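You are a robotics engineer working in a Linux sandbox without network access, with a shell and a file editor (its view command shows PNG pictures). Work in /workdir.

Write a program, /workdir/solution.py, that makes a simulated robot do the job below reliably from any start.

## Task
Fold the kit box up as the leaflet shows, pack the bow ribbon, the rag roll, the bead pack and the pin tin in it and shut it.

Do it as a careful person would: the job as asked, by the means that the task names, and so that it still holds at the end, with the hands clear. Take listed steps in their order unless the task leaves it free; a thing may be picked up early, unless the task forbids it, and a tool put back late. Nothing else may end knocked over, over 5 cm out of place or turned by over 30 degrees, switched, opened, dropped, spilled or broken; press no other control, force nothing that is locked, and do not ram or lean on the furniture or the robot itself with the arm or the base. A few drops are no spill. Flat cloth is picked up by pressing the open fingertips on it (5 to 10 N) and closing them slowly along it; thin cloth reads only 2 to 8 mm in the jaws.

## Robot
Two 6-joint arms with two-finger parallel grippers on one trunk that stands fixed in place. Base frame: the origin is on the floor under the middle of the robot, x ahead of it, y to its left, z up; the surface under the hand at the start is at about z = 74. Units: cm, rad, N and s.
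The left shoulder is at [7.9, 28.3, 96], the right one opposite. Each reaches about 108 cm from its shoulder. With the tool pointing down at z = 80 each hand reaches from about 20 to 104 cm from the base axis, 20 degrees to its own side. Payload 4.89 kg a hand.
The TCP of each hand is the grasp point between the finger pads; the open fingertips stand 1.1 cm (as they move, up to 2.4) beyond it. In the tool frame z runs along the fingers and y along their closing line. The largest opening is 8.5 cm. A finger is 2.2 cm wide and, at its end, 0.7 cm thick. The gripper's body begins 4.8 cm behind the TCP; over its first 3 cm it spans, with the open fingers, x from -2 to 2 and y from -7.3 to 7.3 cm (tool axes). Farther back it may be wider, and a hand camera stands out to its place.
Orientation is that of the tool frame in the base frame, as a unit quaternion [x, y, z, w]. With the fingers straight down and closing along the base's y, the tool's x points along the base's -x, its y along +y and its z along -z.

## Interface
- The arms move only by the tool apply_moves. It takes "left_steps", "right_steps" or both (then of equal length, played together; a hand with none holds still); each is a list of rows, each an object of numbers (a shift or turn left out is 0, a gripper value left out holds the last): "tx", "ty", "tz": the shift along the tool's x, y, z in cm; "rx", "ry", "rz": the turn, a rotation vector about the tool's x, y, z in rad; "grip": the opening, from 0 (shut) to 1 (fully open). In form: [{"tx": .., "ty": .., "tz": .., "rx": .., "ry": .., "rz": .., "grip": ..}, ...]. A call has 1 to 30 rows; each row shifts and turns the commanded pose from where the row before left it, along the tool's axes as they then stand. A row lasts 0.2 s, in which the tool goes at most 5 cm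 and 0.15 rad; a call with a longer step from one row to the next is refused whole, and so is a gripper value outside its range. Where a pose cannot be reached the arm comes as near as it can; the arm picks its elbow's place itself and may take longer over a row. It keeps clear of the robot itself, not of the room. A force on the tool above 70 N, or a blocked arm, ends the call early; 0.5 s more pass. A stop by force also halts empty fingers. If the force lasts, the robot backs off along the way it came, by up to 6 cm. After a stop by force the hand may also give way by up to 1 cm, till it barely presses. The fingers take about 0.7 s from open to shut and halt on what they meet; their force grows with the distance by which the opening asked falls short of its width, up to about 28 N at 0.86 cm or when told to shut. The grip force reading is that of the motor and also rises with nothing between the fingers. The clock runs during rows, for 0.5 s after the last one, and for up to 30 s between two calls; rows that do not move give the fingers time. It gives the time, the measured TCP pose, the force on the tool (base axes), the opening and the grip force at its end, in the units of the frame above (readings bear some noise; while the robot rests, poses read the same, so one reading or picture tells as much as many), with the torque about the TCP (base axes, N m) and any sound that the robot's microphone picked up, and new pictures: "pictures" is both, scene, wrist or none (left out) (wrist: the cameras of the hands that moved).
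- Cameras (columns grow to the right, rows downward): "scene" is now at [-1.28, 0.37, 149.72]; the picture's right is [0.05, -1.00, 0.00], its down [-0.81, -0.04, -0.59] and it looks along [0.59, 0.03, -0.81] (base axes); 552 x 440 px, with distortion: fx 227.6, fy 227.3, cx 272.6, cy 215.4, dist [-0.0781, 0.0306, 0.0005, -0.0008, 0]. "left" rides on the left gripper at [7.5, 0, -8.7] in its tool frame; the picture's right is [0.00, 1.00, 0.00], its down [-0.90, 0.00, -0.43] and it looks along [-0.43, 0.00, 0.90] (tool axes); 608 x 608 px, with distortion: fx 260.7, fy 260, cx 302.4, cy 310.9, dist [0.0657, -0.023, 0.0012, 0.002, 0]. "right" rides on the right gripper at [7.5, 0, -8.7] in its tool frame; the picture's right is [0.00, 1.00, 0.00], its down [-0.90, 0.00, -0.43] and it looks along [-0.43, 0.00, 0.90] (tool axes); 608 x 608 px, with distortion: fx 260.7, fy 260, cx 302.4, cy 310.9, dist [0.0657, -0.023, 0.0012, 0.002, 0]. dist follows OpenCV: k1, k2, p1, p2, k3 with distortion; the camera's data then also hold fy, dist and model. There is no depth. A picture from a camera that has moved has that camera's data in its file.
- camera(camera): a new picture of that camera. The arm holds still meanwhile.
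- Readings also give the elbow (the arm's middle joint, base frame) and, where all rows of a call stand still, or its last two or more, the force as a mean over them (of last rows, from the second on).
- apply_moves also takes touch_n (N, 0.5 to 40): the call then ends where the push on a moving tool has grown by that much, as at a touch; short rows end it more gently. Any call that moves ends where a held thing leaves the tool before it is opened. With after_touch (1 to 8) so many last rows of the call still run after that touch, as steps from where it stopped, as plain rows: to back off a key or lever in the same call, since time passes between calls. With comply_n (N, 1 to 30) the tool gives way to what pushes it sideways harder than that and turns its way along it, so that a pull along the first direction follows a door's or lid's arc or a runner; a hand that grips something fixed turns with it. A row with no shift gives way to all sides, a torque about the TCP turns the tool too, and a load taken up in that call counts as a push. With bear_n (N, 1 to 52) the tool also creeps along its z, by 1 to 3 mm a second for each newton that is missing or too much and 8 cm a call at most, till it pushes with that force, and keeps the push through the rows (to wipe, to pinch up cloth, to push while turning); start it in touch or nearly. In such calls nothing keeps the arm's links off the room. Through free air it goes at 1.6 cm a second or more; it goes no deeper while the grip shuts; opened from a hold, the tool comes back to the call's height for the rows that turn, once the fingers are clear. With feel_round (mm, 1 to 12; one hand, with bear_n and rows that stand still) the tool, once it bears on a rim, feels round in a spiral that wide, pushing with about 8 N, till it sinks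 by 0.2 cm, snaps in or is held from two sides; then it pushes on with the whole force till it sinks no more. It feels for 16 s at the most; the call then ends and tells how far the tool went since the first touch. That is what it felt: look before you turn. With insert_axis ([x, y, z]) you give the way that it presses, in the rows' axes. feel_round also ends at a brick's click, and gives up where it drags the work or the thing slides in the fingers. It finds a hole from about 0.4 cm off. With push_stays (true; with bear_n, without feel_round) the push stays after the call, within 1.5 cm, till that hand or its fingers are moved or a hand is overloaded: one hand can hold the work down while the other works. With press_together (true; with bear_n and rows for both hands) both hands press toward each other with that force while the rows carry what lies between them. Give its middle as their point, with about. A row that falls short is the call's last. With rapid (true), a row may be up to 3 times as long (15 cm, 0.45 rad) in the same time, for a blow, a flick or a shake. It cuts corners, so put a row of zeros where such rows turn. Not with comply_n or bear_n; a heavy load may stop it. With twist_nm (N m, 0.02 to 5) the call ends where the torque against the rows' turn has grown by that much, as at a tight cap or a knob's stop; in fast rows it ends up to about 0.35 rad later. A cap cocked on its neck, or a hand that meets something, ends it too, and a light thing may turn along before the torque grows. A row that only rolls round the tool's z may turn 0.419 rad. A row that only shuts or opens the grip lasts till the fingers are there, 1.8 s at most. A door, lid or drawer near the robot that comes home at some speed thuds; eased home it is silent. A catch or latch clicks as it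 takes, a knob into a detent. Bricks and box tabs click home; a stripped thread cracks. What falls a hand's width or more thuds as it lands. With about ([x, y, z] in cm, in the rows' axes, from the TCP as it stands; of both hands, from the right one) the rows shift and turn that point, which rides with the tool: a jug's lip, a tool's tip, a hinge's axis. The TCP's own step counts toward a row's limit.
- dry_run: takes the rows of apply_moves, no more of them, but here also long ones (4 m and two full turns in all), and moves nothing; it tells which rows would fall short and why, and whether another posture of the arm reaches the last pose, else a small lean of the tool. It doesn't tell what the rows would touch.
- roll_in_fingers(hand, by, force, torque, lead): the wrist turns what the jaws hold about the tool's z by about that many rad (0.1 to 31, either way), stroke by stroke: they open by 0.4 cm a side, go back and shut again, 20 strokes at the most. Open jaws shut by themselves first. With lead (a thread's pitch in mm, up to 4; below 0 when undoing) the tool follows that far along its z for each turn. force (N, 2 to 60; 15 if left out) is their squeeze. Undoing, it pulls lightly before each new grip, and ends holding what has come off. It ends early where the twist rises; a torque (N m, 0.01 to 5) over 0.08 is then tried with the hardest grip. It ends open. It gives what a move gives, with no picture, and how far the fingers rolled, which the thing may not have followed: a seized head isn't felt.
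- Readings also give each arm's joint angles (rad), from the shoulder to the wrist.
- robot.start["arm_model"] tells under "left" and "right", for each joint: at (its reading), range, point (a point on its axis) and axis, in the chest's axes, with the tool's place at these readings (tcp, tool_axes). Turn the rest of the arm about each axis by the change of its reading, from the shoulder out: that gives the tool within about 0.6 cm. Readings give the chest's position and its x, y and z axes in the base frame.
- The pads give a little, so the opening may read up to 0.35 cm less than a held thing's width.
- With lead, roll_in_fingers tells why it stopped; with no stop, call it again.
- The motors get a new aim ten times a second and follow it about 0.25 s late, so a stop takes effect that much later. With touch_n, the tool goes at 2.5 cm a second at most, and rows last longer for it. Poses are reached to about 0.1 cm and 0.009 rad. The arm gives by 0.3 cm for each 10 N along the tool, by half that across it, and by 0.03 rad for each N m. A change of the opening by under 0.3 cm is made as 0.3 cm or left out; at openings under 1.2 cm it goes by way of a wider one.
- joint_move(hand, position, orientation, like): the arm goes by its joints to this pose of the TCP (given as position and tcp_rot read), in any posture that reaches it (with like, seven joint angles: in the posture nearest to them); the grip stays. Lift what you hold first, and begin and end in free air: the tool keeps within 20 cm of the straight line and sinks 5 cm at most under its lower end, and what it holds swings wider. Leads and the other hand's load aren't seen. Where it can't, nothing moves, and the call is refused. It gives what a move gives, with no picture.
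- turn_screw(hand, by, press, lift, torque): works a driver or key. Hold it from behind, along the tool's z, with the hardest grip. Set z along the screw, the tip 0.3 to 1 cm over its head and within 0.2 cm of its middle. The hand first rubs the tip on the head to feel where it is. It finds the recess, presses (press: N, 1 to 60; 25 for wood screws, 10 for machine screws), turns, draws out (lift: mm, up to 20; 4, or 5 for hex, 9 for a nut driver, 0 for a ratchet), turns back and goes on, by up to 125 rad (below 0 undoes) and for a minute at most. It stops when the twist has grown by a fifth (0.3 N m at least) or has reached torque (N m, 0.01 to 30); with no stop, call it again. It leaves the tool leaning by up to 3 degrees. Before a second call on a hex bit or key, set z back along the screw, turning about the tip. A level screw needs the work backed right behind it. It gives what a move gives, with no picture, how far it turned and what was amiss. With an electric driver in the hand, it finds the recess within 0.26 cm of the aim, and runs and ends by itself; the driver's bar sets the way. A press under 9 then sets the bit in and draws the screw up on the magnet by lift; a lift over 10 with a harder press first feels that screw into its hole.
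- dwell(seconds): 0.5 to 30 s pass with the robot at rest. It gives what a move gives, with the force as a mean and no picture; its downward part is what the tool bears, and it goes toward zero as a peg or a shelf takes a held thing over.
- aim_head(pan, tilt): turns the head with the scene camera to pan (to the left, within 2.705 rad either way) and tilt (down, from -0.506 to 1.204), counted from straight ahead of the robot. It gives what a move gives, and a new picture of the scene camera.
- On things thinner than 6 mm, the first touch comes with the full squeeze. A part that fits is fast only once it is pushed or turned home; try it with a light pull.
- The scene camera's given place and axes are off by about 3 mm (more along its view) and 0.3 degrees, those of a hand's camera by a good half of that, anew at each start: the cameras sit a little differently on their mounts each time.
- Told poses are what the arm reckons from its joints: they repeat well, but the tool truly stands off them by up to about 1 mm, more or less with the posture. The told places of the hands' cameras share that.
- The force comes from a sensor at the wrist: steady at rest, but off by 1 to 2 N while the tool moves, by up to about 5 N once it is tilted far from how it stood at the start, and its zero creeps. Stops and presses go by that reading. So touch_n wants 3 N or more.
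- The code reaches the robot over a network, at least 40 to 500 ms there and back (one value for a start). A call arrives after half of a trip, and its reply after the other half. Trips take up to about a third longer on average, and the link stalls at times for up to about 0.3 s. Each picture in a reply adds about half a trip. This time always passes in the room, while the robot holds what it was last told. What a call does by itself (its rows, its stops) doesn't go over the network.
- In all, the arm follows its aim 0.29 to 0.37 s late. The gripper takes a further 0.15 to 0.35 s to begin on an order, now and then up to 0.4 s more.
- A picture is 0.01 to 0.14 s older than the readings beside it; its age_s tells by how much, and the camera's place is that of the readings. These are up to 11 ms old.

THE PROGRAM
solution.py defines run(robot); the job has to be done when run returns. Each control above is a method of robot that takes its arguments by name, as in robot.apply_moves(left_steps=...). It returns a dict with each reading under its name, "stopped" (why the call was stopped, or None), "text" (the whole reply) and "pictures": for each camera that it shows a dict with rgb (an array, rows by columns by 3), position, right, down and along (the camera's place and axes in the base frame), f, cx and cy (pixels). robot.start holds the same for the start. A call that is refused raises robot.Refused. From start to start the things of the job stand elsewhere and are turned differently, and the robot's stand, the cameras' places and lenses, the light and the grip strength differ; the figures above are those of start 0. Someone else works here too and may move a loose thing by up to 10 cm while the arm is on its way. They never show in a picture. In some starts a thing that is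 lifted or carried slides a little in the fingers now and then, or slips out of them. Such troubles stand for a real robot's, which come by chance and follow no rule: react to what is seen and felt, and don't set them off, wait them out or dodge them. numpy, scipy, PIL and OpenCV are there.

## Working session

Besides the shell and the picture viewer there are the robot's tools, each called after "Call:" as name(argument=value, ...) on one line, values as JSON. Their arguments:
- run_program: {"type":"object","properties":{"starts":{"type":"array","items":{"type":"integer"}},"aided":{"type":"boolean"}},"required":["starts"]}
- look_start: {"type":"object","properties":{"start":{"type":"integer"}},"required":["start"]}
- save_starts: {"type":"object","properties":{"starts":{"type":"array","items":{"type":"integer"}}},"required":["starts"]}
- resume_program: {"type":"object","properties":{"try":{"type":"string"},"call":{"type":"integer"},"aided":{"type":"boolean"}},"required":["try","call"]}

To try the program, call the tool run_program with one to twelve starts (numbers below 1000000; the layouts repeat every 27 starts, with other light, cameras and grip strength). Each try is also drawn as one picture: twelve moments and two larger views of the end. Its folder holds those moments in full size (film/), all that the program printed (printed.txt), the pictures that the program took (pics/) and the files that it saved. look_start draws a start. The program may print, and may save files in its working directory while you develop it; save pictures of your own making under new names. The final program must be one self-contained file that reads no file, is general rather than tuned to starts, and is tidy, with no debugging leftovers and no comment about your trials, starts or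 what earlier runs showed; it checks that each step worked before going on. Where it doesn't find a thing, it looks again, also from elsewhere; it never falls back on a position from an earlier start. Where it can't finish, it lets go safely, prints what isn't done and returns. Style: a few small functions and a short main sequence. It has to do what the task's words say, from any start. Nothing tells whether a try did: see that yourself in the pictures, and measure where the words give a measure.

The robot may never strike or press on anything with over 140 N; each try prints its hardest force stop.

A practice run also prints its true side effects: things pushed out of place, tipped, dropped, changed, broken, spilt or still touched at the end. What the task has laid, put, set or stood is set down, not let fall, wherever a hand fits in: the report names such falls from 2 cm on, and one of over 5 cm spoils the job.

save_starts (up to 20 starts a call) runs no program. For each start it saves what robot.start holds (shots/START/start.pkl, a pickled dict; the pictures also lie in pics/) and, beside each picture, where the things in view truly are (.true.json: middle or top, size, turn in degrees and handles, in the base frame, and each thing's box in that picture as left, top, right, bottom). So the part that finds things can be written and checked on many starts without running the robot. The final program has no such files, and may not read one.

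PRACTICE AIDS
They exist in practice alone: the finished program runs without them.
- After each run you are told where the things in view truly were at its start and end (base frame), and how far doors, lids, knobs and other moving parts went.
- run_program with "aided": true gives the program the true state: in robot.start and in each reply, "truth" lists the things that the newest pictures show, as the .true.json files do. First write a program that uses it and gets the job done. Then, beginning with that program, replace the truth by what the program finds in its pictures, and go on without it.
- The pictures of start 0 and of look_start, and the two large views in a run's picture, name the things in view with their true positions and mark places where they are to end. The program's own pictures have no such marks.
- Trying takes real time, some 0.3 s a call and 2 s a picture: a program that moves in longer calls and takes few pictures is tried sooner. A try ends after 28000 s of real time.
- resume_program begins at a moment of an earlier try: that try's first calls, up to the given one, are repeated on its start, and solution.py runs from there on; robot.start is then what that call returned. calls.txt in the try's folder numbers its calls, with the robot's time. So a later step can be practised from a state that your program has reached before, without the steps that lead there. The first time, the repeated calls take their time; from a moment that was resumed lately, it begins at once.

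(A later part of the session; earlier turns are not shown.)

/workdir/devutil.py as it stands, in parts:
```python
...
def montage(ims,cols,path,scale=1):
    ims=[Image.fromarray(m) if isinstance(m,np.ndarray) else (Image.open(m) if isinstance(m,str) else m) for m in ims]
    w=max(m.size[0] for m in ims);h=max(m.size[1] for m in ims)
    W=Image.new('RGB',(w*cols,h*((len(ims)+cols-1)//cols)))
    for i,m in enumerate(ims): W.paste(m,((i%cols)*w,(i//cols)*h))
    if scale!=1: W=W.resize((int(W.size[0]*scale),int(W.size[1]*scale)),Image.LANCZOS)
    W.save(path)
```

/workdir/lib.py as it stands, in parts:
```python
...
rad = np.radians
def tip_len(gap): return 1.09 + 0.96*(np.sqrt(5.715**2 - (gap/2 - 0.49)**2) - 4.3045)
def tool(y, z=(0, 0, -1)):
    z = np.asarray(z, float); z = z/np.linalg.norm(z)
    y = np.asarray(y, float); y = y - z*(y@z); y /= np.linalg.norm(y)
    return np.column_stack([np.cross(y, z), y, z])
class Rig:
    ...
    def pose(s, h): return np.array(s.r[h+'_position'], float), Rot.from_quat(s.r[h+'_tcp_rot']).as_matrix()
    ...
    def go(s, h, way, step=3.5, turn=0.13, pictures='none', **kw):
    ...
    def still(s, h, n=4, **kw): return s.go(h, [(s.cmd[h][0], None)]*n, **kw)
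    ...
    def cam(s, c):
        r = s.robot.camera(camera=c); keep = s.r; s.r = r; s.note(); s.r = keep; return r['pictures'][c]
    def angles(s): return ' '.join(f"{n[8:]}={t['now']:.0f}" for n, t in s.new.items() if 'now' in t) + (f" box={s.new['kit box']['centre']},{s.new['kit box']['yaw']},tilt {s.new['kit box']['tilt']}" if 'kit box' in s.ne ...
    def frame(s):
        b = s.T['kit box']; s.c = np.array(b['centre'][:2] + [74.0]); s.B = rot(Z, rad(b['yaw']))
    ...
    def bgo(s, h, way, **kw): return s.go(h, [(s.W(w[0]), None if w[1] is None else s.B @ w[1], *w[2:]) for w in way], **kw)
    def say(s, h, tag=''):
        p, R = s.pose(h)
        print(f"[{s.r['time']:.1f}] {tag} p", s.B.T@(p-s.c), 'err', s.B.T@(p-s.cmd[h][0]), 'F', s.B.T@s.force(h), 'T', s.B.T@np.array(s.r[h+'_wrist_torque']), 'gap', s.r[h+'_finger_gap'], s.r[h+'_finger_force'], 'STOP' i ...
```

View /workdir/m1.png

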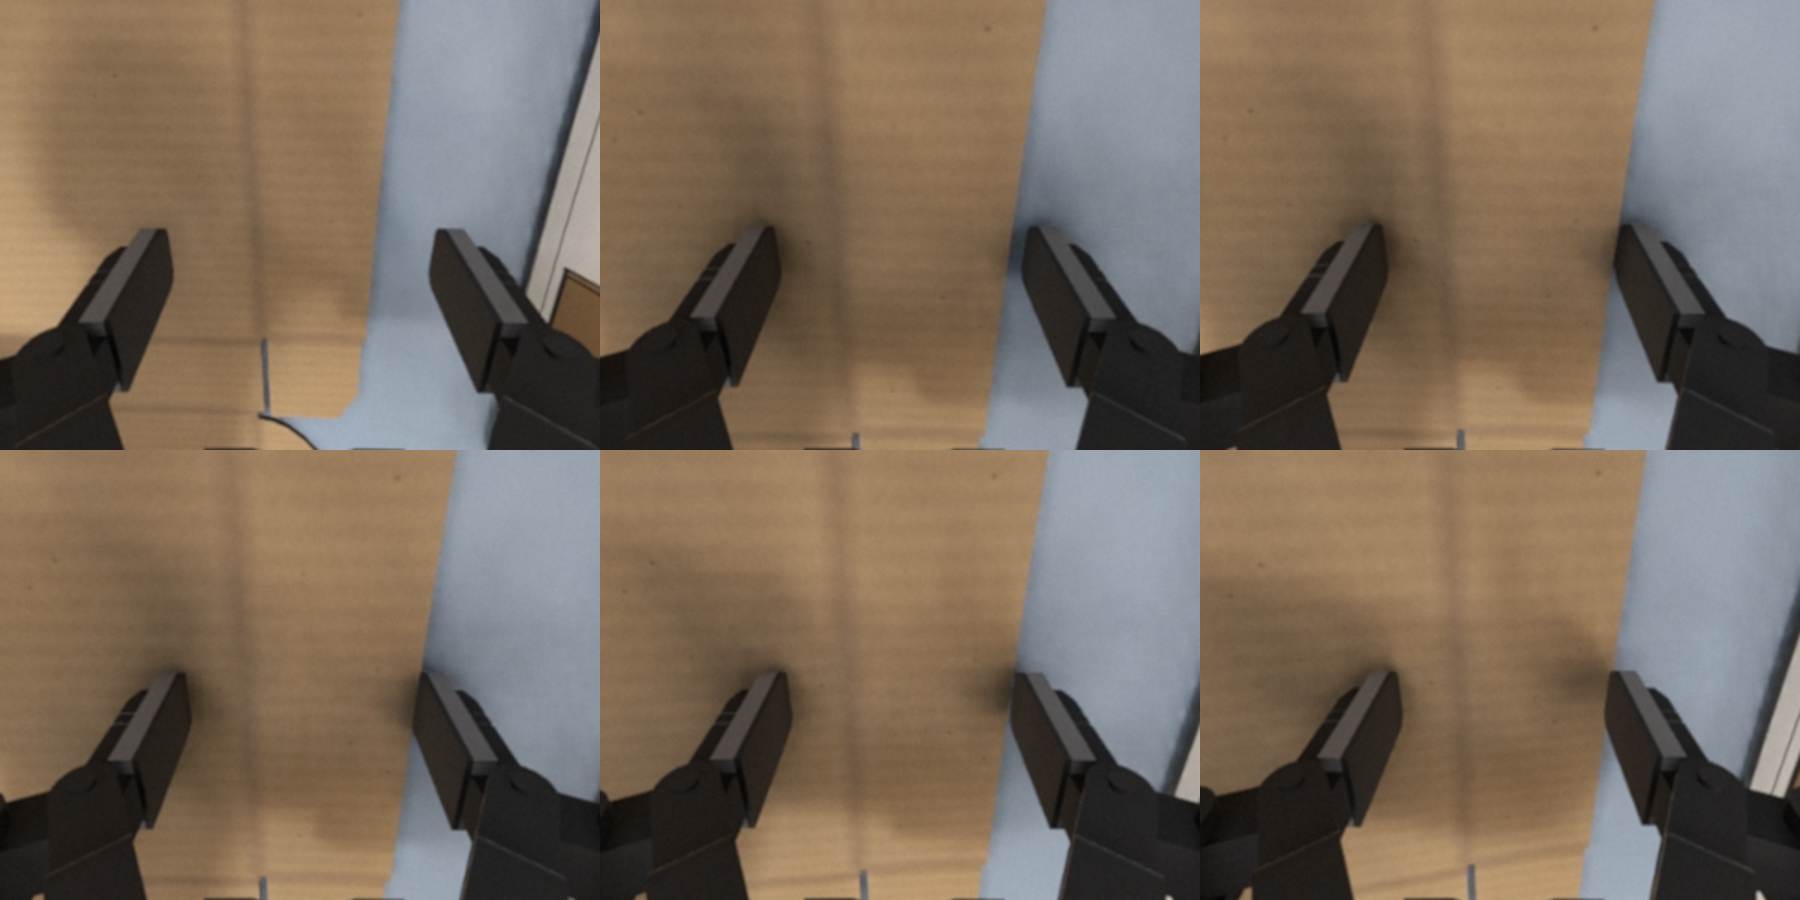

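```bash
cd /workdir; cat >> lib.py <<'E'
def lever(A, u, phi, gap, sgn=1, cmd=None):
    e = np.cos(phi)*u + np.sin(phi)*Z; z = np.sin(phi)*u - np.cos(phi)*Z
    A = np.asarray(A, float) + max(0, np.sin(phi))*0.7*Z
    return A + e*gap/2 - z*tip_len(gap), tool(sgn*e, z), gap if cmd is None else cmd
def ang(g, *names):
    print('      ', ' '.join(f"{n}={g.new['kit box '+n]['now']}" for n in names if 'kit box '+n in g.new), *([g.new['kit box'][k] for k in ('centre','yaw','tilt')] if 'kit box' in g.new else []))
E
cat > exp.py <<'E'
def run(robot):
    g = Rig(robot); g.frame(); h = 'right'
    u = -X; H = 10.15*u; L = 5.35
    d = 2.2; gap = 8.2; z = -0.15
    g.bgo(h, [lever(H - d*u + 5*Z, u, -0.035, gap)]); g.still(h); g.say(h, 'above')
    g.bgo(h, [lever(H - d*u + 0.5*Z, u, -0.04, gap)]); g.still(h); g.say(h, 'above')
    g.bgo(h, [lever(H - d*u + z*Z, u, -0.04, gap)]); g.still(h); g.say(h, 'press')
    for gap in (7.8, 7.4, 7.0):
        g.bgo(h, [lever(H - d*u + z*Z, u, -0.04, gap)]*3); g.still(h, pictures='wrist'); g.say(h, 'close'); ang(g, 'left side')
    for ph, gap in ((0, 7.0), (2, 7.0), (4, 6.7), (7, 6.7), (10, 6.7), (20, 6.4), (30, 6.1), (40, 5.8), (50, 5.5)):
        g.bgo(h, [lever(H - d*u + z*Z, u, rad(ph), gap)]*2, turn=0.04); g.still(h, pictures='wrist'); g.say(h, f'phi {ph}'); ang(g, 'left side')
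    g.bgo(h, [lever(H - d*u + 0.05*Z, u, rad(50), 8.5)]*2); g.still(h, pictures='wrist'); g.say(h, 'open'); ang(g, 'left side')
    g.bgo(h, [lever(H - 5*u + 10*Z, u, rad(50), 8.5), lever(H - 5*u + 15*Z, u, 0, 8.5)], pictures='wrist'); ang(g, 'left side')
    robot.dwell(seconds=20); g.cam('right'); print(g.angles())
E
cat lib.py exp.py > solution.py
```

```text
(no output)
```

Call:
run_program(starts=[1], aided=true)

```text
start 1: the program ran to its end; ended at 82 s after 35 calls; force stops 0; side effects: none; picture: runs/006_start1/film.png
truly, at the start (base frame, cm): kit box middle [47.4, -51.3, 74.1], turned 170.0 degrees; bow ribbon middle [69.0, -13.4, 76.1], turned 106.0 degrees; kit box inside top [47.4, -51.5, 74.3], turned 170.0 degrees; rag roll middle [60.8, -15.8, 76.2], turned 106.0 degrees; bead pack middle [53.0, -18.0, 76.1], turned 106.0 degrees; pin tin middle [45.0, -20.3, 76.0], turned 106.0 degrees; kit box back wall middle [45.3, -63.0, 74.1], turned to -0.0 degrees (shut 90.0, open 0.0); kit box lid middle [43.4, -74.1, 74.1], turned to 0.0 degrees (shut 90.0, open 0.0); kit box left back ear middle [58.0, -65.1, 74.1], turned to 0.0 degrees (shut 90.0, open 0.0); kit box left lid wing middle [54.9, -76.5, 74.1], turned to 0.0 degrees (shut 90.0, open 0.0); kit box right back ear middle [32.8, -60.6, 74.1], turned to 0.0 degrees (shut 90.0, open 0.0); kit box right lid wing middle [31.7, -72.4, 74.1], turned to 0.0 degrees (shut 90.0, open 0.0); kit box lid flap middle [41.4, -84.8, 74.1], turned to 0.0 degrees (shut 90.0, open 0.0); kit box left side middle [60.0, -53.6, 74.1], turned to 0.0 degrees (shut 90.0, open 0.0); kit box right side middle [34.8, -49.1, 74.1], turned to 0.0 degrees (shut 90.0, open 0.0); goods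 board middle [57.0, -16.9, 74.4], turned 106.0 degrees
truly, at the end (base frame, cm): kit box middle [46.6, -51.3, 74.2], turned 171.0 degrees; bow ribbon middle [69.0, -13.4, 76.1], turned 106.0 degrees; kit box inside top [46.5, -51.4, 74.3], turned 171.0 degrees; rag roll middle [60.8, -15.8, 76.2], turned 106.0 degrees; bead pack middle [53.0, -18.0, 76.1], turned 106.0 degrees; pin tin middle [45.0, -20.3, 76.0], turned 106.0 degrees; kit box left side middle [59.2, -53.4, 74.2], turned to 0.3 degrees (shut 90.0, open 0.0); kit box left back ear middle [57.3, -65.0, 74.2], turned to 0.1 degrees (shut 90.0, open 0.0); kit box left front ear middle [61.1, -41.8, 74.2], turned to 0.1 degrees (shut 90.0, open 0.0); kit box back wall middle [44.6, -62.9, 74.2], turned to -0.0 degrees (shut 90.0, open 0.0); kit box front wall middle [48.5, -39.6, 74.2], turned to 0.1 degrees (shut 90.0, open 0.0); box leaflet middle [79.3, -52.6, 87.3], turned -98.0 degrees; kit box wall top middle [49.0, -36.6, 74.2], turned to -0.0 degrees (shut 90.0, open 0.0); kit box inner wall middle [49.5, -33.7, 74.2], turned to -0.0 degrees (shut 90.0, open 0.0); kit box right side middle [33.9, -49.2, 74.2], turned to 0.0 degrees (shut 90.0, open 0.0); kit box left lid wing middle [54.3, -76.4, 74.2], turned to 0.1 degrees (shut 90.0, open 0.0)
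truly, parts that move: kit box back wall turns from 90 (shut) to 0 (open) degrees: -0 at the start, -0 to -0 on the way, -0 at the end; kit box lid turns from 90 (shut) to 0 (open) degrees: 0 at the start, 0 to 0 on the way, 0 at the end; kit box left back ear turns from 90 (shut) to 0 (open) degrees: 0 at the start, 0 to 0.1 on the way, 0.1 at the end; kit box left lid wing turns from 90 (shut) to 0 (open) degrees: 0 at the start, 0 to 0.1 on the way, 0.1 at the end; kit box right back ear turns from 90 (shut) to 0 (open) degrees: 0 at the start, 0 to 0 on the way, 0 at the end; kit box right lid wing turns from 90 (shut) to 0 (open) degrees: 0 at the start, 0 to 0 on the way, 0 at the end; kit box lid flap turns from 90 (shut) to 0 (open) degrees: 0 at the start, 0 to 0 on the way, 0 at the end; kit box left side turns from 90 (shut) to 0 (open) degrees: 0 at the start, 0 to 4.5 on the way, 0.3 at the end
3.8 
[14.4] close p [-12.12   0.03   1.45] err [-0.22  0.03  0.4 ] F [-2.72 -2.41 10.5 ] T [ 0.03 -0.13 -0.02] gap 8.03 4.7 
       left side=0.0 [47.5, -51.3, 74.1] 170.0 0
[17.8] close p [-11.91   0.04   1.6 ] err [-0.2   0.04  0.4 ] F [-2.94 -0.62 10.3 ] T [ 0.13 -0.05  0.01] gap 7.55 5.0 
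       left side=0.0 [47.5, -51.3, 74.1] 170.0 0
[21.1] close p [-11.73   0.02   1.73] err [-0.22  0.02  0.4 ] F [-4.94 -0.77  8.7 ] T [ 0.12 -0.08  0.04] gap 7.2 5.2 
       left side=0.1 [47.2, -51.3, 74.1] 170.0 0
[24.4] phi 0 p [-11.61   0.04   1.83] err [-0.16  0.04  0.36] F [-1.38  0.37  7.  ] T [ 0.   -0.31  0.  ] gap 7.2 4.4 
       left side=2.0 [47.1, -51.3, 74.1] 170.0 0
[27.5] phi 2 p [-11.49   0.01   1.97] err [-0.09  0.01  0.35] F [-1.47  1.98  7.6 ] T [-0.07 -0.36  0.17] gap 7.2 4.2 
       left side=4.5 [47.1, -51.3, 74.1] 170.0 0
   ! stopped in row 2 (right hand): the held thing left the tool; the commanded pose is now the measured one
[31.2] phi 4 p [-11.23   0.04   2.26] err [ 0.02  0.   -0.01] F [-1.79 -0.21  2.1 ] T [ 0.06 -0.2  -0.02] gap 6.59 0.1 
       left side=0.4 [46.8, -51.3, 74.1] 170.0 0
[34.6] phi 7 p [-10.97   0.04   2.28] err [0.09 0.04 0.24] F [ 3.21  1.38 10.5 ] T [ 0.03 -0.46  0.04] gap 6.75 4.4 
       left side=0.4 [46.8, -51.3, 74.1] 170.0 0
[37.9] phi 10 p [-10.82   0.03   2.44] err [0.13 0.03 0.21] F [2.65 1.69 8.4 ] T [ 0.01 -0.47  0.04] gap 6.75 4.0 
       left side=0.4 [46.8, -51.3, 74.1] 170.0 0
[41.8] phi 20 p [-10.26   0.02   2.95] err [0.09 0.02 0.09] F [ 1.05 -0.22  4.9 ] T [ 0.16 -0.31 -0.05] gap 6.56 1.3 
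       left side=0.4 [46.9, -51.3, 74.1] 170.0 0
[45.8] phi 30 p [-9.6   0.    3.31] err [ 0.06  0.   -0.03] F [-1.14 -1.01  1.7 ] T [ 0.12 -0.15 -0.09] gap 6.24 0.2 
       left side=0.4 [47.0, -51.3, 74.1] 170.0 0
[49.7] phi 40 p [-8.84 -0.02  3.61] err [ 0.09 -0.02 -0.03] F [-0.79  0.47  3.2 ] T [ 0.02 -0.21 -0.03] gap 5.89 0.0 
       left side=0.3 [47.0, -51.3, 74.1] 170.0 0
[53.6] phi 50 p [-8.04 -0.03  3.73] err [ 0.15 -0.03 -0.05] F [ 0.5  -0.52  3.5 ] T [ 0.08 -0.2  -0.1 ] gap 5.57 0.1 
       left side=0.3 [47.1, -51.3, 74.1] 170.0 0
[57.4] open p [-9.8   0.03  4.54] err [ 0.04  0.03 -0.  ] F [-1.51 -0.67  2.5 ] T [ 0.07 -0.19 -0.09] gap 8.56 0.1 
       left side=0.3 [46.6, -51.3, 74.1] 171.0 0
       left side=0.3 [46.6, -51.3, 74.2] 171.0 0
left side=0 left back ear=0 left front ear=0 back wall=-0 front wall=0 wall top=-0 inner wall=-0 right side=0 left lid wing=0 box=[46.6, -51.3, 74.2],171.0,tilt 0
```

```bash
cd /workdir; head -4 runs/006_start1/printed.txt | cut -c1-200; python3 -c "
from devutil import *
import glob
f=sorted(glob.glob('runs/006_start1/pics/*right.png'))[1:7]
montage([Image.open(x).crop((344,320,464,440)).resize((360,360),Image.BICUBIC) for x in f],6,'m1.png',0.8)"
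```

```text
[5.4] above p [-12.08   0.     6.06] err [ 0.01  0.   -0.01] F [0.36 0.27 0.1 ] T [-0.04  0.05  0.01] gap 8.24 0.1 
[8.5] above p [-12.09   0.04   1.54] err [ 0.    0.04 -0.01] F [-0.06 -0.21  0.6 ] T [-0.01 -0.    0.02] gap 8.24 0.1 
[11.3] press p [-12.17   0.02   1.32] err [-0.07  0.02  0.42] F [ 0.61 -0.6  10.3 ] T [-0.02 -0.03  0.02] gap 8.35 3.8 
[14.4] close p [-12.12   0.03   1.45] err [-0.22  0.03  0.4 ] F [-2.72 -2.41 10.5 ] T [ 0.03 -0.13 -0.02] gap 8.03 4.7 
```

View /workdir/m1.png

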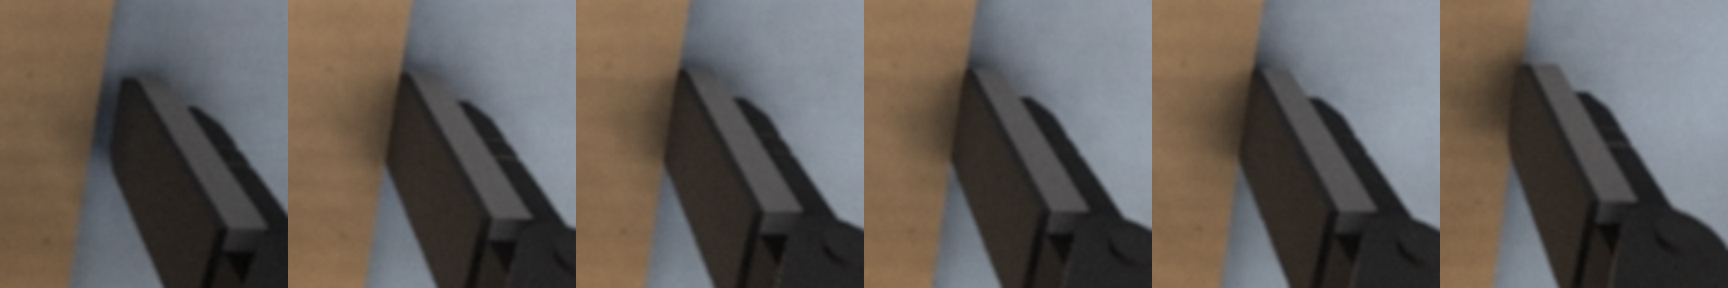

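```bash
cd /workdir; cat > exp.py <<'E'
def run(robot):
    g = Rig(robot); g.frame(); h = 'right'
    u = -X; H = 10.15*u; L = 5.35
    d = 1.8; z = -0.05
    g.bgo(h, [lever(H - d*u + 5*Z, u, -0.035, 8.0)]); g.still(h); g.say(h, 'above')
    for ph0, ph1, gap in ((-2.3, 6, 6.8), (-2.3, 12, 6.8), (0, 20, 6.8), (5, 30, 6.5), (10, 45, 6.0)):
        g.bgo(h, [lever(H - d*u + 0.5*Z, u, rad(ph0), 8.0)])
        g.bgo(h, [lever(H - d*u + z*Z, u, rad(ph0), 8.0)]); g.say(h, 'press')
        g.bgo(h, [lever(H - d*u + z*Z, u, rad(ph0), x) for x in np.arange(7.7, gap-0.01, -0.3)]); g.say(h, 'close')
        g.bgo(h, [lever(H - d*u + z*Z, u, rad(p), gap) for p in np.linspace(ph0, ph1, 6)], pictures='wrist'); g.say(h, f'phi {ph1}'); ang(g, 'left side')
        g.bgo(h, [lever(H - d*u + 0.4*Z, u, rad(ph1), 8.0)]); g.still(h, pictures='wrist'); g.say(h, 'open'); ang(g, 'left side')
        g.frame(); 
E
cat lib.py exp.py > solution.py
```

```text
(no output)
```

Call:
run_program(starts=[1], aided=true)

```text
start 1: the program ran to its end; ended at 56 s after 32 calls; force stops 0; side effects: none; picture: runs/007_start1/film.png
truly, at the start (base frame, cm): kit box middle [47.4, -51.3, 74.1], turned 170.0 degrees; bow ribbon middle [69.0, -13.4, 76.1], turned 106.0 degrees; kit box inside top [47.4, -51.5, 74.3], turned 170.0 degrees; rag roll middle [60.8, -15.8, 76.2], turned 106.0 degrees; bead pack middle [53.0, -18.0, 76.1], turned 106.0 degrees; pin tin middle [45.0, -20.3, 76.0], turned 106.0 degrees; kit box back wall middle [45.3, -63.0, 74.1], turned to -0.0 degrees (shut 90.0, open 0.0); kit box lid middle [43.4, -74.1, 74.1], turned to 0.0 degrees (shut 90.0, open 0.0); kit box left back ear middle [58.0, -65.1, 74.1], turned to 0.0 degrees (shut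 90.0, open 0.0); kit box left lid wing middle [54.9, -76.5, 74.1], turned to 0.0 degrees (shut 90.0, open 0.0); kit box right back ear middle [32.8, -60.6, 74.1], turned to 0.0 degrees (shut 90.0, open 0.0); kit box right lid wing middle [31.7, -72.4, 74.1], turned to 0.0 degrees (shut 90.0, open 0.0); kit box lid flap middle [41.4, -84.8, 74.1], turned to 0.0 degrees (shut 90.0, open 0.0); kit box left side middle [60.0, -53.6, 74.1], turned to 0.0 degrees (shut 90.0, open 0.0); kit box right side middle [34.8, -49.1, 74.1], turned to 0.0 degrees (shut 90.0, open 0.0); goods board middle [57.0, -16.9, 74.4], turned 106.0 degrees
truly, at the end (base frame, cm): kit box middle [48.1, -51.5, 74.1], turned 169.0 degrees; bow ribbon middle [69.0, -13.4, 76.1], turned 106.0 degrees; kit box inside top [48.1, -51.7, 74.3], turned 169.0 degrees; rag roll middle [60.8, -15.8, 76.2], turned 106.0 degrees; bead pack middle [53.0, -18.0, 76.1], turned 106.0 degrees; pin tin middle [45.0, -20.3, 76.0], turned 106.0 degrees; kit box left side middle [60.7, -53.9, 74.2], turned to 0.1 degrees (shut 90.0, open 0.0); kit box left front ear middle [62.9, -42.3, 74.2], turned to 0.0 degrees (shut 90.0, open 0.0); kit box left back ear middle [58.5, -65.4, 74.2], turned to 0.0 degrees (shut 90.0, open 0.0); kit box front wall middle [50.3, -39.9, 74.2], turned to 0.1 degrees (shut 90.0, open 0.0); kit box back wall middle [45.9, -63.1, 74.2], turned to 0.0 degrees (shut 90.0, open 0.0); kit box wall top middle [50.9, -36.9, 74.2], turned to 0.0 degrees (shut 90.0, open 0.0); kit box inner wall middle [51.4, -34.1, 74.2], turned to -0.0 degrees (shut 90.0, open 0.0); box leaflet middle [79.3, -52.6, 87.3], turned -98.0 degrees; kit box right side middle [35.5, -49.1, 74.2], turned to 0.0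 degrees (shut 90.0, open 0.0); kit box lid middle [43.8, -74.2, 74.2], turned to -0.0 degrees (shut 90.0, open 0.0)
truly, parts that move: kit box back wall turns from 90 (shut) to 0 (open) degrees: -0 at the start, -0 to -0 on the way, 0 at the end; kit box lid turns from 90 (shut) to 0 (open) degrees: 0 at the start, 0 to 0 on the way, -0 at the end; kit box left back ear turns from 90 (shut) to 0 (open) degrees: 0 at the start, 0 to 0 on the way, 0 at the end; kit box left lid wing turns from 90 (shut) to 0 (open) degrees: 0 at the start, 0 to 0 on the way, 0 at the end; kit box right back ear turns from 90 (shut) to 0 (open) degrees: 0 at the start, 0 to 0 on the way, 0 at the end; kit box right lid wing turns from 90 (shut) to 0 (open) degrees: 0 at the start, 0 to 0 on the way, 0 at the end; kit box lid flap turns from 90 (shut) to 0 (open) degrees: 0 at the start, 0 to 0 on the way, 0 at the end; kit box left side turns from 90 (shut) to 0 (open) degrees: 0 at the start, 0 to 0.9 on the way, 0.1 at the end
-12.4    0.02   1.41] err [-0.    0.02  0.33] F [ 0.25 -0.87  8.1 ] T [ 0.06  0.01 -0.01] gap 8.16 4.1 
[19.5] close p [-11.96   0.01   1.78] err [-0.15  0.01  0.29] F [-3.96 -0.6   8.5 ] T [-0.04 -0.08  0.  ] gap 7.01 5.3 
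   ! stopped in row 6 (right hand): the held thing left the tool; the commanded pose is now the measured one
[22.0] phi 12 p [-11.36   0.01   2.72] err [0. 0. 0.] F [-0.76 -0.85  1.7 ] T [ 0.13 -0.09 -0.02] gap 6.88 0.0 STOP
       left side=0.0 [47.1, -51.3, 74.1] 170.0 0
[25.5] open p [-11.95  -0.01   2.5 ] err [ 0.04 -0.01 -0.14] F [-0.39 -0.68  0.8 ] T [ 0.04 -0.12  0.  ] gap 8.08 0.2 
       left side=0.0 [47.2, -51.3, 74.1] 170.0 0
[28.0] press p [-12.27  -0.     1.46] err [ 0.08 -0.    0.22] F [ 2.57 -0.77  8.8 ] T [-0.02 -0.36 -0.02] gap 8.19 4.6 
[29.7] close p [-11.89  -0.01   1.92] err [-0.14 -0.01  0.29] F [-1.23  0.09  9.9 ] T [ 0.01 -0.26  0.  ] gap 7.01 4.4 
   ! stopped in row 4 (right hand): the held thing left the tool; the commanded pose is now the measured one
[31.7] phi 20 p [-11.36   0.05   2.56] err [0. 0. 0.] F [-1.   -0.08  3.  ] T [-0.01 -0.14 -0.03] gap 6.88 0.4 STOP
       left side=0.0 [47.3, -51.3, 74.1] 170.0 0
[34.8] open p [-11.64  -0.06   3.17] err [ 0.03 -0.06 -0.05] F [-0.75 -0.34  0.4 ] T [ 0.04 -0.13 -0.03] gap 8.08 0.0 
       left side=0.0 [47.2, -51.3, 74.1] 170.0 0
[37.5] press p [-12.16  -0.01   1.86] err [ 0.06 -0.01  0.22] F [ 0.85 -0.76  7.2 ] T [ 0.03 -0.42  0.  ] gap 8.16 2.4 
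[39.3] close p [-11.41  -0.03   2.27] err [ 0.03 -0.03  0.22] F [ 0.57 -0.92  7.8 ] T [-0.04 -0.47 -0.02] gap 6.64 2.6 
[41.4] phi 30 p [-10.21  -0.03   3.51] err [ 0.07 -0.03  0.06] F [-0.79 -1.26  2.4 ] T [ 0.06 -0.32 -0.09] gap 6.59 1.0 
       left side=0.1 [47.4, -51.4, 74.1] 170.0 0
[45.0] open p [-11.18  -0.02   3.79] err [-0.01 -0.02 -0.07] F [-0.48 -0.19 -0.4 ] T [-0.   -0.04 -0.03] gap 8.0 0.0 
       left side=0.1 [47.5, -51.4, 74.1] 170.0 0
[47.6] press p [-11.98  -0.04   2.23] err [ 0.08 -0.04  0.2 ] F [ 1.88 -0.28  6.8 ] T [-0.08 -0.33 -0.02] gap 8.13 3.2 
[49.7] close p [-11.14   0.02   2.48] err [-0.06  0.02  0.06] F [-0.93  0.65  3.7 ] T [ 0.08 -0.23 -0.01] gap 6.32 0.8 
[51.8] phi 45 p [-9.05 -0.08  4.  ] err [ 0.08 -0.08  0.1 ] F [ 1.49 -1.56  5.5 ] T [ 0.1  -0.31 -0.15] gap 6.08 0.4 
       left side=0.1 [47.9, -51.5, 74.1] 169.0 0
[55.3] open p [-10.26  -0.     4.52] err [ 0.01 -0.   -0.11] F [ 0.16 -0.89  0.5 ] T [ 0.08 -0.04 -0.09] gap 8.08 0.0 
       left side=0.1 [48.1, -51.5, 74.1] 169.0 0
```

```bash
cd /workdir; head -12 runs/007_start1/printed.txt | cut -c1-200; python3 -c "
from devutil import *
import glob
f=sorted(glob.glob('runs/007_start1/pics/*right.png'))[1:5]
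montage([Image.open(x).crop((164,300,464,450)).resize((900,450),Image.BICUBIC) for x in f],2,'m1.png',0.8)"
```

```text
[5.4] above p [-12.43  -0.03   6.1 ] err [-0.04 -0.03 -0.05] F [0.31 0.56 0.5 ] T [-0.08  0.05  0.  ] gap 8.03 0.1 
[7.7] press p [-12.48  -0.01   1.41] err [-0.08 -0.01  0.33] F [-0.13 -0.43  7.9 ] T [ 0.01 -0.02  0.  ] gap 8.13 2.7 
[9.4] close p [-11.97   0.     1.82] err [-0.16  0.    0.33] F [-4.77  0.58  7.6 ] T [-0.08 -0.15  0.03] gap 6.96 3.9 
   ! stopped in row 6 (right hand): the held thing left the tool; the commanded pose is now the measured one
[11.8] phi 6 p [-11.57   0.     2.38] err [0. 0. 0.] F [-0.94  0.14  1.1 ] T [ 0.01 -0.09 -0.01] gap 6.56 0.3 STOP
       left side=0.9 [47.2, -51.3, 74.1] 170.0 0
[15.3] open p [-12.17  -0.     2.11] err [ 0.02 -0.   -0.06] F [-0.46  0.32  0.  ] T [-0.04 -0.09  0.01] gap 8.08 0.1 
       left side=0.9 [47.3, -51.3, 74.1] 170.0 0
[17.8] press p [-12.4    0.02   1.41] err [-0.    0.02  0.33] F [ 0.25 -0.87  8.1 ] T [ 0.06  0.01 -0.01] gap 8.16 4.1 
[19.5] close p [-11.96   0.01   1.78] err [-0.15  0.01  0.29] F [-3.96 -0.6   8.5 ] T [-0.04 -0.08  0.  ] gap 7.01 5.3 
   ! stopped in row 6 (right hand): the held thing left the tool; the commanded pose is now the measured one
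[22.0] phi 12 p [-11.36   0.01   2.72] err [0. 0. 0.] F [-0.76 -0.85  1.7 ] T [ 0.13 -0.09 -0.02] gap 6.88 0.0 STOP
```

View /workdir/m1.png

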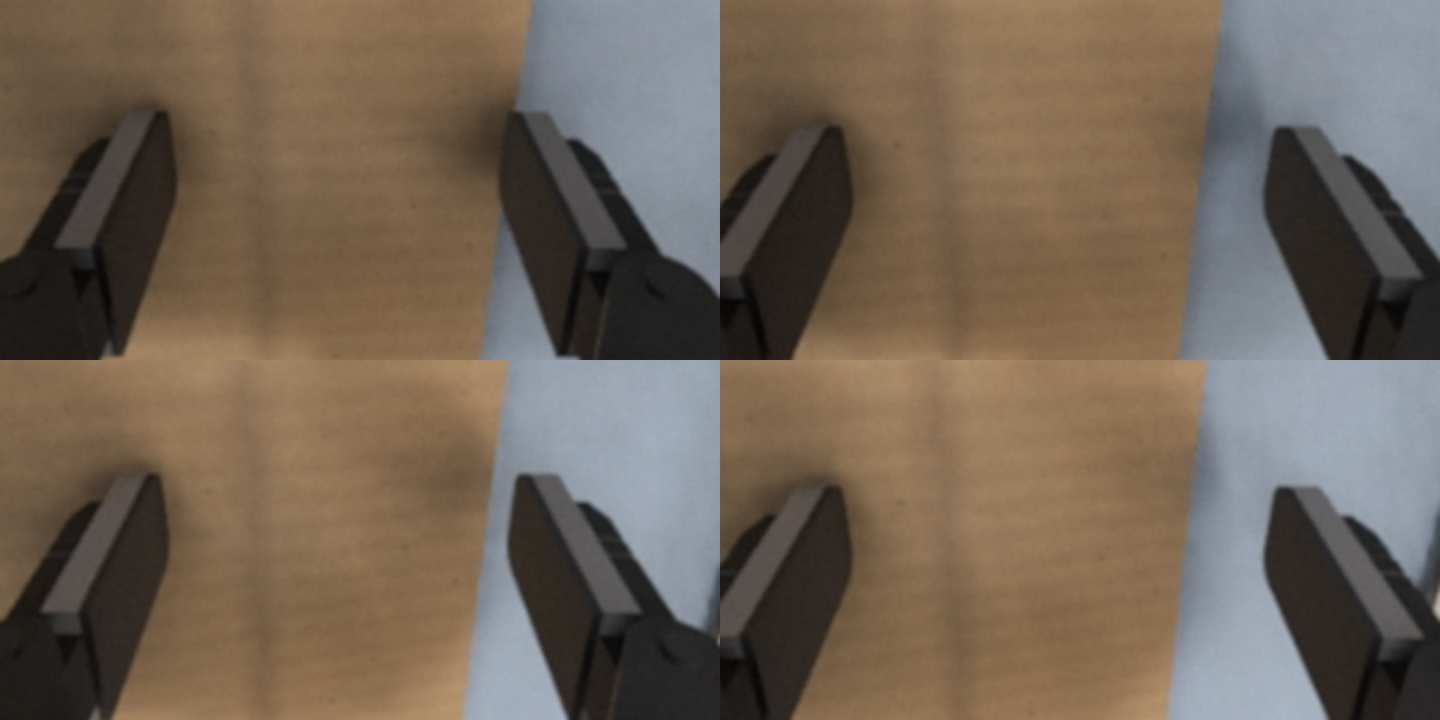

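```bash
cd /workdir; cat >> lib.py <<'E'
def mf(g, h):
    g.still(h, 8); return g.B.T @ np.array(g.r[h+'_mean force'])
E
cat > exp.py <<'E'
def run(robot):
    g = Rig(robot); g.frame(); h = 'right'
    u = X; H = 10.15*u + 0.15*Z - 3*Y
    zl = np.array([0.45, 0.45, -1]); zl /= np.linalg.norm(zl)
    RL = tool(-X + Y, zl); 
    if (g.B@RL)[1,1] < 0: RL = tool(X - Y, zl)
    A = np.array([-3., -5, 0.3])
    g.bgo('left', [(A + 8*Z - zl*2.42, RL, 0)]); g.bgo('left', [(A + 1.5*Z - zl*2.42, RL, 0)]); g.say('left')
    g.bgo('left', [(A - 1*Z - zl*2.42, RL, 0)], step=0.2, touch_n=5); g.say('left')
    g.go('left', [(g.cmd['left'][0] - 0.5*Z, None)]); g.say('left')
    el = rad(35); z = -np.cos(el)*u - np.sin(el)*Z
    R = tool(-u, z)
    if (g.B@R)[1,1] < 0: R = tool(u, z)
    def at(p): return (np.asarray(p) - z*2.42, R, 0)
    g.bgo(h, [at(H + 10*u + 10*Z), at(H + 9*u - 0.8*Z)]); g.say(h); f0 = mf(g, h)
    out = at(H + 9*u - 0.8*Z)
    g.bgo(h, [at(H + 5*u - 1.5*Z)], pictures='wrist'); ang(g, 'right side'); print('F', mf(g, h) - f0)
    for th in (0, 10, 25, 45, 70, 90, 110, 130):
        def arc(t): 
            t = rad(t); return at(H + 4.5*(np.cos(t)*u + np.sin(t)*Z) + 0.8*(np.sin(t)*u - np.cos(t)*Z))
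        g.bgo(h, [arc(t) for t in np.arange(max(-5, th-50), th+0.1, 5)], pictures='wrist'); print('th', th); ang(g, 'right side'); print('   F', mf(g, h) - f0); g.say(h)
        g.bgo(h, [arc(t) for t in np.arange(th, max(-10, th-50)-0.1, -5)], pictures='wrist'); print('  back'); ang(g, 'right side'); print('   F', mf(g, h) - f0)
    robot.dwell(seconds=20); g.cam('right'); ang(g, 'right side')
E
cat lib.py exp.py > solution.py
```

```text
(no output)
```

Call:
run_program(starts=[2], aided=true)

```text
start 2: the program ran to its end; ended at 114 s after 42 calls; force stops 0; side effects: kit is still touched; picture: runs/008_start2/film.png
truly, at the start (base frame, cm): kit box middle [72.4, -25.8, 74.1], turned -124.0 degrees; bow ribbon middle [65.7, 14.5, 76.1], turned 142.0 degrees; kit box inside top [72.5, -25.8, 74.3], turned -124.0 degrees; rag roll middle [60.5, 7.8, 76.2], turned 142.0 degrees; bead pack middle [55.4, 1.3, 76.1], turned 142.0 degrees; pin tin middle [50.3, -5.2, 76.0], turned 142.0 degrees; goods board middle [58.0, 4.6, 74.4], turned 142.0 degrees; kit box left front ear middle [69.8, -8.6, 74.1], turned to -0.0 degrees (shut 90.0, open 0.0); kit box right side middle [65.2, -36.4, 74.1], turned to -0.0 degrees (shut 90.0, open 0.0); kit box right back ear middle [75.0, -42.9, 74.1], turned to 0.0 degrees (shut 90.0, open 0.0); kit box inner wall middle [57.7, -15.8, 74.1], turned to -0.0 degrees (shut 90.0, open 0.0); kit box wall top middle [60.1, -17.5, 74.1], turned to -0.0 degrees (shut 90.0, open 0.0); kit box right front ear middle [55.5, -29.8, 74.1], turned to -0.0 degrees (shut 90.0, open 0.0); kit box back wall middle [82.2, -32.4, 74.1], turned to -0.0 degrees (shut 90.0, open 0.0); kit box right lid wing middle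 [85.3, -48.6, 74.1], turned to 0.0 degrees (shut 90.0, open 0.0); kit box front wall middle [62.6, -19.1, 74.1], turned to -0.0 degrees (shut 90.0, open 0.0)
truly, at the end (base frame, cm): kit box middle [73.2, -25.0, 74.1], turned -123.0 degrees; bow ribbon middle [65.7, 14.5, 76.1], turned 142.0 degrees; kit box inside top [73.4, -25.1, 74.3], turned -123.0 degrees; rag roll middle [60.5, 7.8, 76.2], turned 142.0 degrees; bead pack middle [55.4, 1.3, 76.1], turned 142.0 degrees; pin tin middle [50.3, -5.2, 76.0], turned 142.0 degrees; kit box right side middle [66.2, -35.8, 74.2], turned to 0.3 degrees (shut 90.0, open 0.0); kit box front wall middle [63.3, -18.6, 74.2], turned to 0.4 degrees (shut 90.0, open 0.0); kit box wall top middle [60.8, -16.9, 74.2], turned to -0.0 degrees (shut 90.0, open 0.0); kit box right front ear middle [56.4, -29.3, 74.2], turned to 0.1 degrees (shut 90.0, open 0.0); kit box left front ear middle [70.4, -7.9, 74.2], turned to 0.8 degrees (shut 90.0, open 0.0); kit box left side middle [80.3, -14.3, 74.2], turned to 1.2 degrees (shut 90.0, open 0.0); kit box inner wall middle [58.4, -15.3, 74.2], turned to -0.0 degrees (shut 90.0, open 0.0); kit box right back ear middle [76.0, -42.2, 74.2], turned to -0.0 degrees (shut 90.0, open 0.0); kit box back wall middle [83.1, -31.5, 74.1], turned to 0.0 degrees (shut 90.0, open 0.0); kit box left back ear middle [90.1, -20.8, 74.2], turned to -0.0 degrees (shut 90.0, open 0.0)
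truly, parts that move: kit box left front ear turns from 90 (shut) to 0 (open) degrees: -0 at the start, -0 to 0.9 on the way, 0.8 at the end; kit box right side turns from 90 (shut) to 0 (open) degrees: -0 at the start, -0 to 10.7 on the way, 0.3 at the end; kit box right back ear turns from 90 (shut) to 0 (open) degrees: 0 at the start, 0 to 0 on the way, -0 at the end; kit box inner wall turns from 90 (shut) to 0 (open) degrees: -0 at the start, -0 to -0 on the way, -0 at the end; kit box wall top turns from 90 (shut) to 0 (open) degrees: -0 at the start, -0 to -0 on the way, -0 at the end; kit box right front ear turns from 90 (shut) to 0 (open) degrees: -0 at the start, -0 to 0.2 on the way, 0.1 at the end; kit box back wall turns from 90 (shut) to 0 (open) degrees: -0 at the start, -0 to 0.2 on the way, 0 at the end; kit box right lid wing turns from 90 (shut) to 0 (open) degrees: 0 at the start, 0 to 0 on the way, 0 at the end
8] F [ 0.07 -1.89 10.  ] T [-0.17  0.04  0.01] gap 0.0 15.1 
[10.6]  p [21.14 -2.94  0.74] err [0.01 0.06 0.  ] F [ 1.96  0.84 -0.5 ] T [-0.08  0.27  0.1 ] gap 0.0 20.4 
       right side=0.3 [72.5, -25.6, 74.1] -124.0 0
F [ 4.97  0.69 -0.36]
th 0
       right side=7.5 [72.8, -25.3, 74.2] -124.0 0
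   F [ 4.77  0.55 -2.22]
[19.9]  p [16.81 -2.96  0.69] err [ 0.17  0.04 -0.05] F [ 6.54  1.39 -2.6 ] T [-0.09  0.23  0.08] gap 0.0 19.5 
  back
       right side=2.2 [72.8, -25.2, 74.1] -124.0 0
   F [ 5.63 -0.09 -0.08]
th 10
       right side=10.7 [72.8, -25.2, 74.3] -124.0 1
   F [ 1.91  0.93 -3.46]
[27.4]  p [16.72 -2.95  1.48] err [ 0.02  0.05 -0.05] F [ 3.76  1.93 -3.6 ] T [-0.08  0.19  0.11] gap 0.0 20.1 
  back
       right side=2.1 [72.9, -25.2, 74.1] -124.0 0
   F [5.38 0.36 0.19]
th 25
       right side=0.1 [72.9, -25.2, 74.1] -124.0 0
   F [ 0.12  0.11 -0.01]
[36.0]  p [16.51 -2.98  2.73] err [-0.04  0.02  0.02] F [ 1.8   1.09 -0.4 ] T [-0.08  0.22  0.12] gap 0.0 20.0 
  back
       right side=0.1 [73.0, -25.1, 74.1] -124.0 0
   F [ 2.31  0.27 -0.28]
th 45
       right side=0.1 [73.1, -25.0, 74.1] -124.0 0
   F [ 0.31  0.06 -0.52]
[45.9]  p [15.94 -2.96  4.2 ] err [0.06 0.04 0.05] F [ 2.27  0.93 -0.9 ] T [-0.09  0.34  0.08] gap 0.0 20.1 
  back
       right side=0.1 [73.1, -25.0, 74.1] -124.0 0
   F [ 0.12  0.02 -0.01]
th 70
       right side=0.3 [73.2, -25.0, 74.1] -123.0 0
   F [-0.1   0.16 -0.25]
[56.4]  p [14.41 -2.98  5.55] err [-0.01  0.02  0.06] F [ 2.13  0.95 -0.4 ] T [-0.07  0.29  0.09] gap 0.0 20.0 
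  back
       right side=0.3 [73.2, -25.0, 74.1] -123.0 0
   F [-0.22  0.22  0.26]
th 90
       right side=0.3 [73.2, -25.0, 74.1] -123.0 0
   F [-0.01  0.25 -0.05]
[66.9]  p [12.97 -2.99  6.07] err [0.04 0.01 0.03] F [ 1.77  0.95 -0.1 ] T [-0.08  0.22  0.1 ] gap 0.0 19.8 
  back
       right side=0.3 [73.2, -25.0, 74.1] -123.0 0
   F [-0.27  0.03  0.35]
th 110
       right side=0.3 [73.2, -25.0, 74.1] -123.0 0
   F [ 0.33 -0.39 -0.1 ]
[77.4]  p [11.36 -2.98  6.06] err [0.01 0.02 0.02] F [ 2.11  0.46 -0.5 ] T [-0.03  0.28  0.04] gap 0.0 19.7 
  back
       right side=0.3 [73.2, -25.0, 74.1] -123.0 0
   F [-0.09 -0.08 -0.24]
th 130
       right side=0.3 [73.2, -25.0, 74.1] -123.0 0
   F [ 0.23 -0.02  0.15]
[87.9]  p [ 9.88 -3.04  5.49] err [ 0.02 -0.04 -0.01] F [ 2.24  0.43 -0.1 ] T [-0.03  0.24  0.05] gap 0.0 19.9 
  back
       right side=0.3 [73.2, -25.0, 74.1] -123.0 0
   F [-0.57  0.23  0.18]
       right side=0.3 [73.2, -25.0, 74.1] -123.0 0
```

```bash
cd /workdir; cut -c1-170 $(ls -d runs/* | tail -1)/printed.txt | head -40
```

```text
[4.2]  p [-3.9  -5.88  3.9 ] err [0.02 0.03 0.06] F [-0.2   0.83  1.5 ] T [-0.18  0.1  -0.03] gap 0.0 20.0 
[6.4]  p [-3.92 -5.88  2.89] err [0. 0. 0.] F [-0.17  0.61  2.6 ] T [-0.14  0.08 -0.02] gap 0.0 15.6 STOP
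[7.3]  p [-3.93 -5.88  2.87] err [-0.01 -0.01  0.48] F [ 0.07 -1.89 10.  ] T [-0.17  0.04  0.01] gap 0.0 15.1 
[10.6]  p [21.14 -2.94  0.74] err [0.01 0.06 0.  ] F [ 1.96  0.84 -0.5 ] T [-0.08  0.27  0.1 ] gap 0.0 20.4 
       right side=0.3 [72.5, -25.6, 74.1] -124.0 0
F [ 4.97  0.69 -0.36]
th 0
       right side=7.5 [72.8, -25.3, 74.2] -124.0 0
   F [ 4.77  0.55 -2.22]
[19.9]  p [16.81 -2.96  0.69] err [ 0.17  0.04 -0.05] F [ 6.54  1.39 -2.6 ] T [-0.09  0.23  0.08] gap 0.0 19.5 
  back
       right side=2.2 [72.8, -25.2, 74.1] -124.0 0
   F [ 5.63 -0.09 -0.08]
th 10
       right side=10.7 [72.8, -25.2, 74.3] -124.0 1
   F [ 1.91  0.93 -3.46]
[27.4]  p [16.72 -2.95  1.48] err [ 0.02  0.05 -0.05] F [ 3.76  1.93 -3.6 ] T [-0.08  0.19  0.11] gap 0.0 20.1 
  back
       right side=2.1 [72.9, -25.2, 74.1] -124.0 0
   F [5.38 0.36 0.19]
th 25
       right side=0.1 [72.9, -25.2, 74.1] -124.0 0
   F [ 0.12  0.11 -0.01]
[36.0]  p [16.51 -2.98  2.73] err [-0.04  0.02  0.02] F [ 1.8   1.09 -0.4 ] T [-0.08  0.22  0.12] gap 0.0 20.0 
  back
       right side=0.1 [73.0, -25.1, 74.1] -124.0 0
   F [ 2.31  0.27 -0.28]
th 45
       right side=0.1 [73.1, -25.0, 74.1] -124.0 0
   F [ 0.31  0.06 -0.52]
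[45.9]  p [15.94 -2.96  4.2 ] err [0.06 0.04 0.05] F [ 2.27  0.93 -0.9 ] T [-0.09  0.34  0.08] gap 0.0 20.1 
  back
       right side=0.1 [73.1, -25.0, 74.1] -124.0 0
   F [ 0.12  0.02 -0.01]
th 70
       right side=0.3 [73.2, -25.0, 74.1] -123.0 0
   F [-0.1   0.16 -0.25]
[56.4]  p [14.41 -2.98  5.55] err [-0.01  0.02  0.06] F [ 2.13  0.95 -0.4 ] T [-0.07  0.29  0.09] gap 0.0 20.0 
  back
       right side=0.3 [73.2, -25.0, 74.1] -123.0 0
```

```bash
cd /workdir; cat > exp.py <<'E'
def run(robot):
    g = Rig(robot); g.frame(); h = 'right'
    u = X; H = 10.15*u + 0.15*Z - 3*Y
    zl = np.array([0.6, 0.35, -1]); zl /= np.linalg.norm(zl)
    RL = tool(-X + Y, zl); 
    if (g.B@RL)[1,1] < 0: RL = tool(X - Y, zl)
    A = np.array([1., -5, 0.3])
    g.bgo('left', [(A + 8*Z - zl*2.42, RL, 0)]); g.bgo('left', [(A + 1.5*Z - zl*2.42, RL, 0)])
    g.bgo('left', [(A - 1*Z - zl*2.42, RL, 0)], step=0.2, touch_n=5)
    g.go('left', [(g.cmd['left'][0] - 1.0*Z, None)]); g.say('left')
    def arc(t, r=4.0, off=0.85, el=None):
        t = rad(t); el = np.clip(t - rad(15), rad(-5), rad(45)) if el is None else rad(el)
        z = -np.cos(el)*u - np.sin(el)*Z
        R = tool(sg*np.cross(z, Y), z)
        p = H + r*(np.cos(t)*u + np.sin(t)*Z) + off*(np.sin(t)*u - np.cos(t)*Z)
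        return (p - z*2.42, R, 0)
    sg = 1
    if (g.B@arc(80)[1])[1,1] < 0: sg = -1
    ths = (10, 20, 30, 45, 60, 75, 90, 105, 120); f0 = {}
    def sh(w, d): return (w[0] + d, w[1], w[2])
    for th in ths[:5][::-1]:
        g.bgo(h, [sh(arc(th), 5*u + 6*Z)]); f0[th] = mf(g, h)
    g.bgo(h, [sh(arc(-8), 5*u)]); g.bgo(h, [arc(-8)]); g.say(h)
    cur = -8
    for th in ths:
        g.bgo(h, [arc(t) for t in np.arange(cur, th+0.1, 2.5)[1:]] + [arc(th)], pictures='wrist'); F = mf(g, h) - f0[min(th, 60)]
        P = g.B.T@(g.pose(h)[0] + g.pose(h)[1][:, 2]*2.42 - g.c) - H
        print('th', th, 'F', F, 'M', round(P[0]*F[2] - P[2]*F[0], 1), end=''); ang(g, 'right side')
        cur = max(-8, th - 45)
        g.bgo(h, [arc(t) for t in np.arange(th, cur, -2.5)[1:]] + [arc(cur)], pictures='wrist'); print('    back', cur, end=''); ang(g, 'right side')
    g.bgo(h, [sh(arc(cur), 5*u)], pictures='wrist'); ang(g, 'right side')
    for i in range(3):
        robot.dwell(seconds=20); g.cam('right'); ang(g, 'right side')
E
cat lib.py exp.py > solution.py
```

```text
(no output)
```

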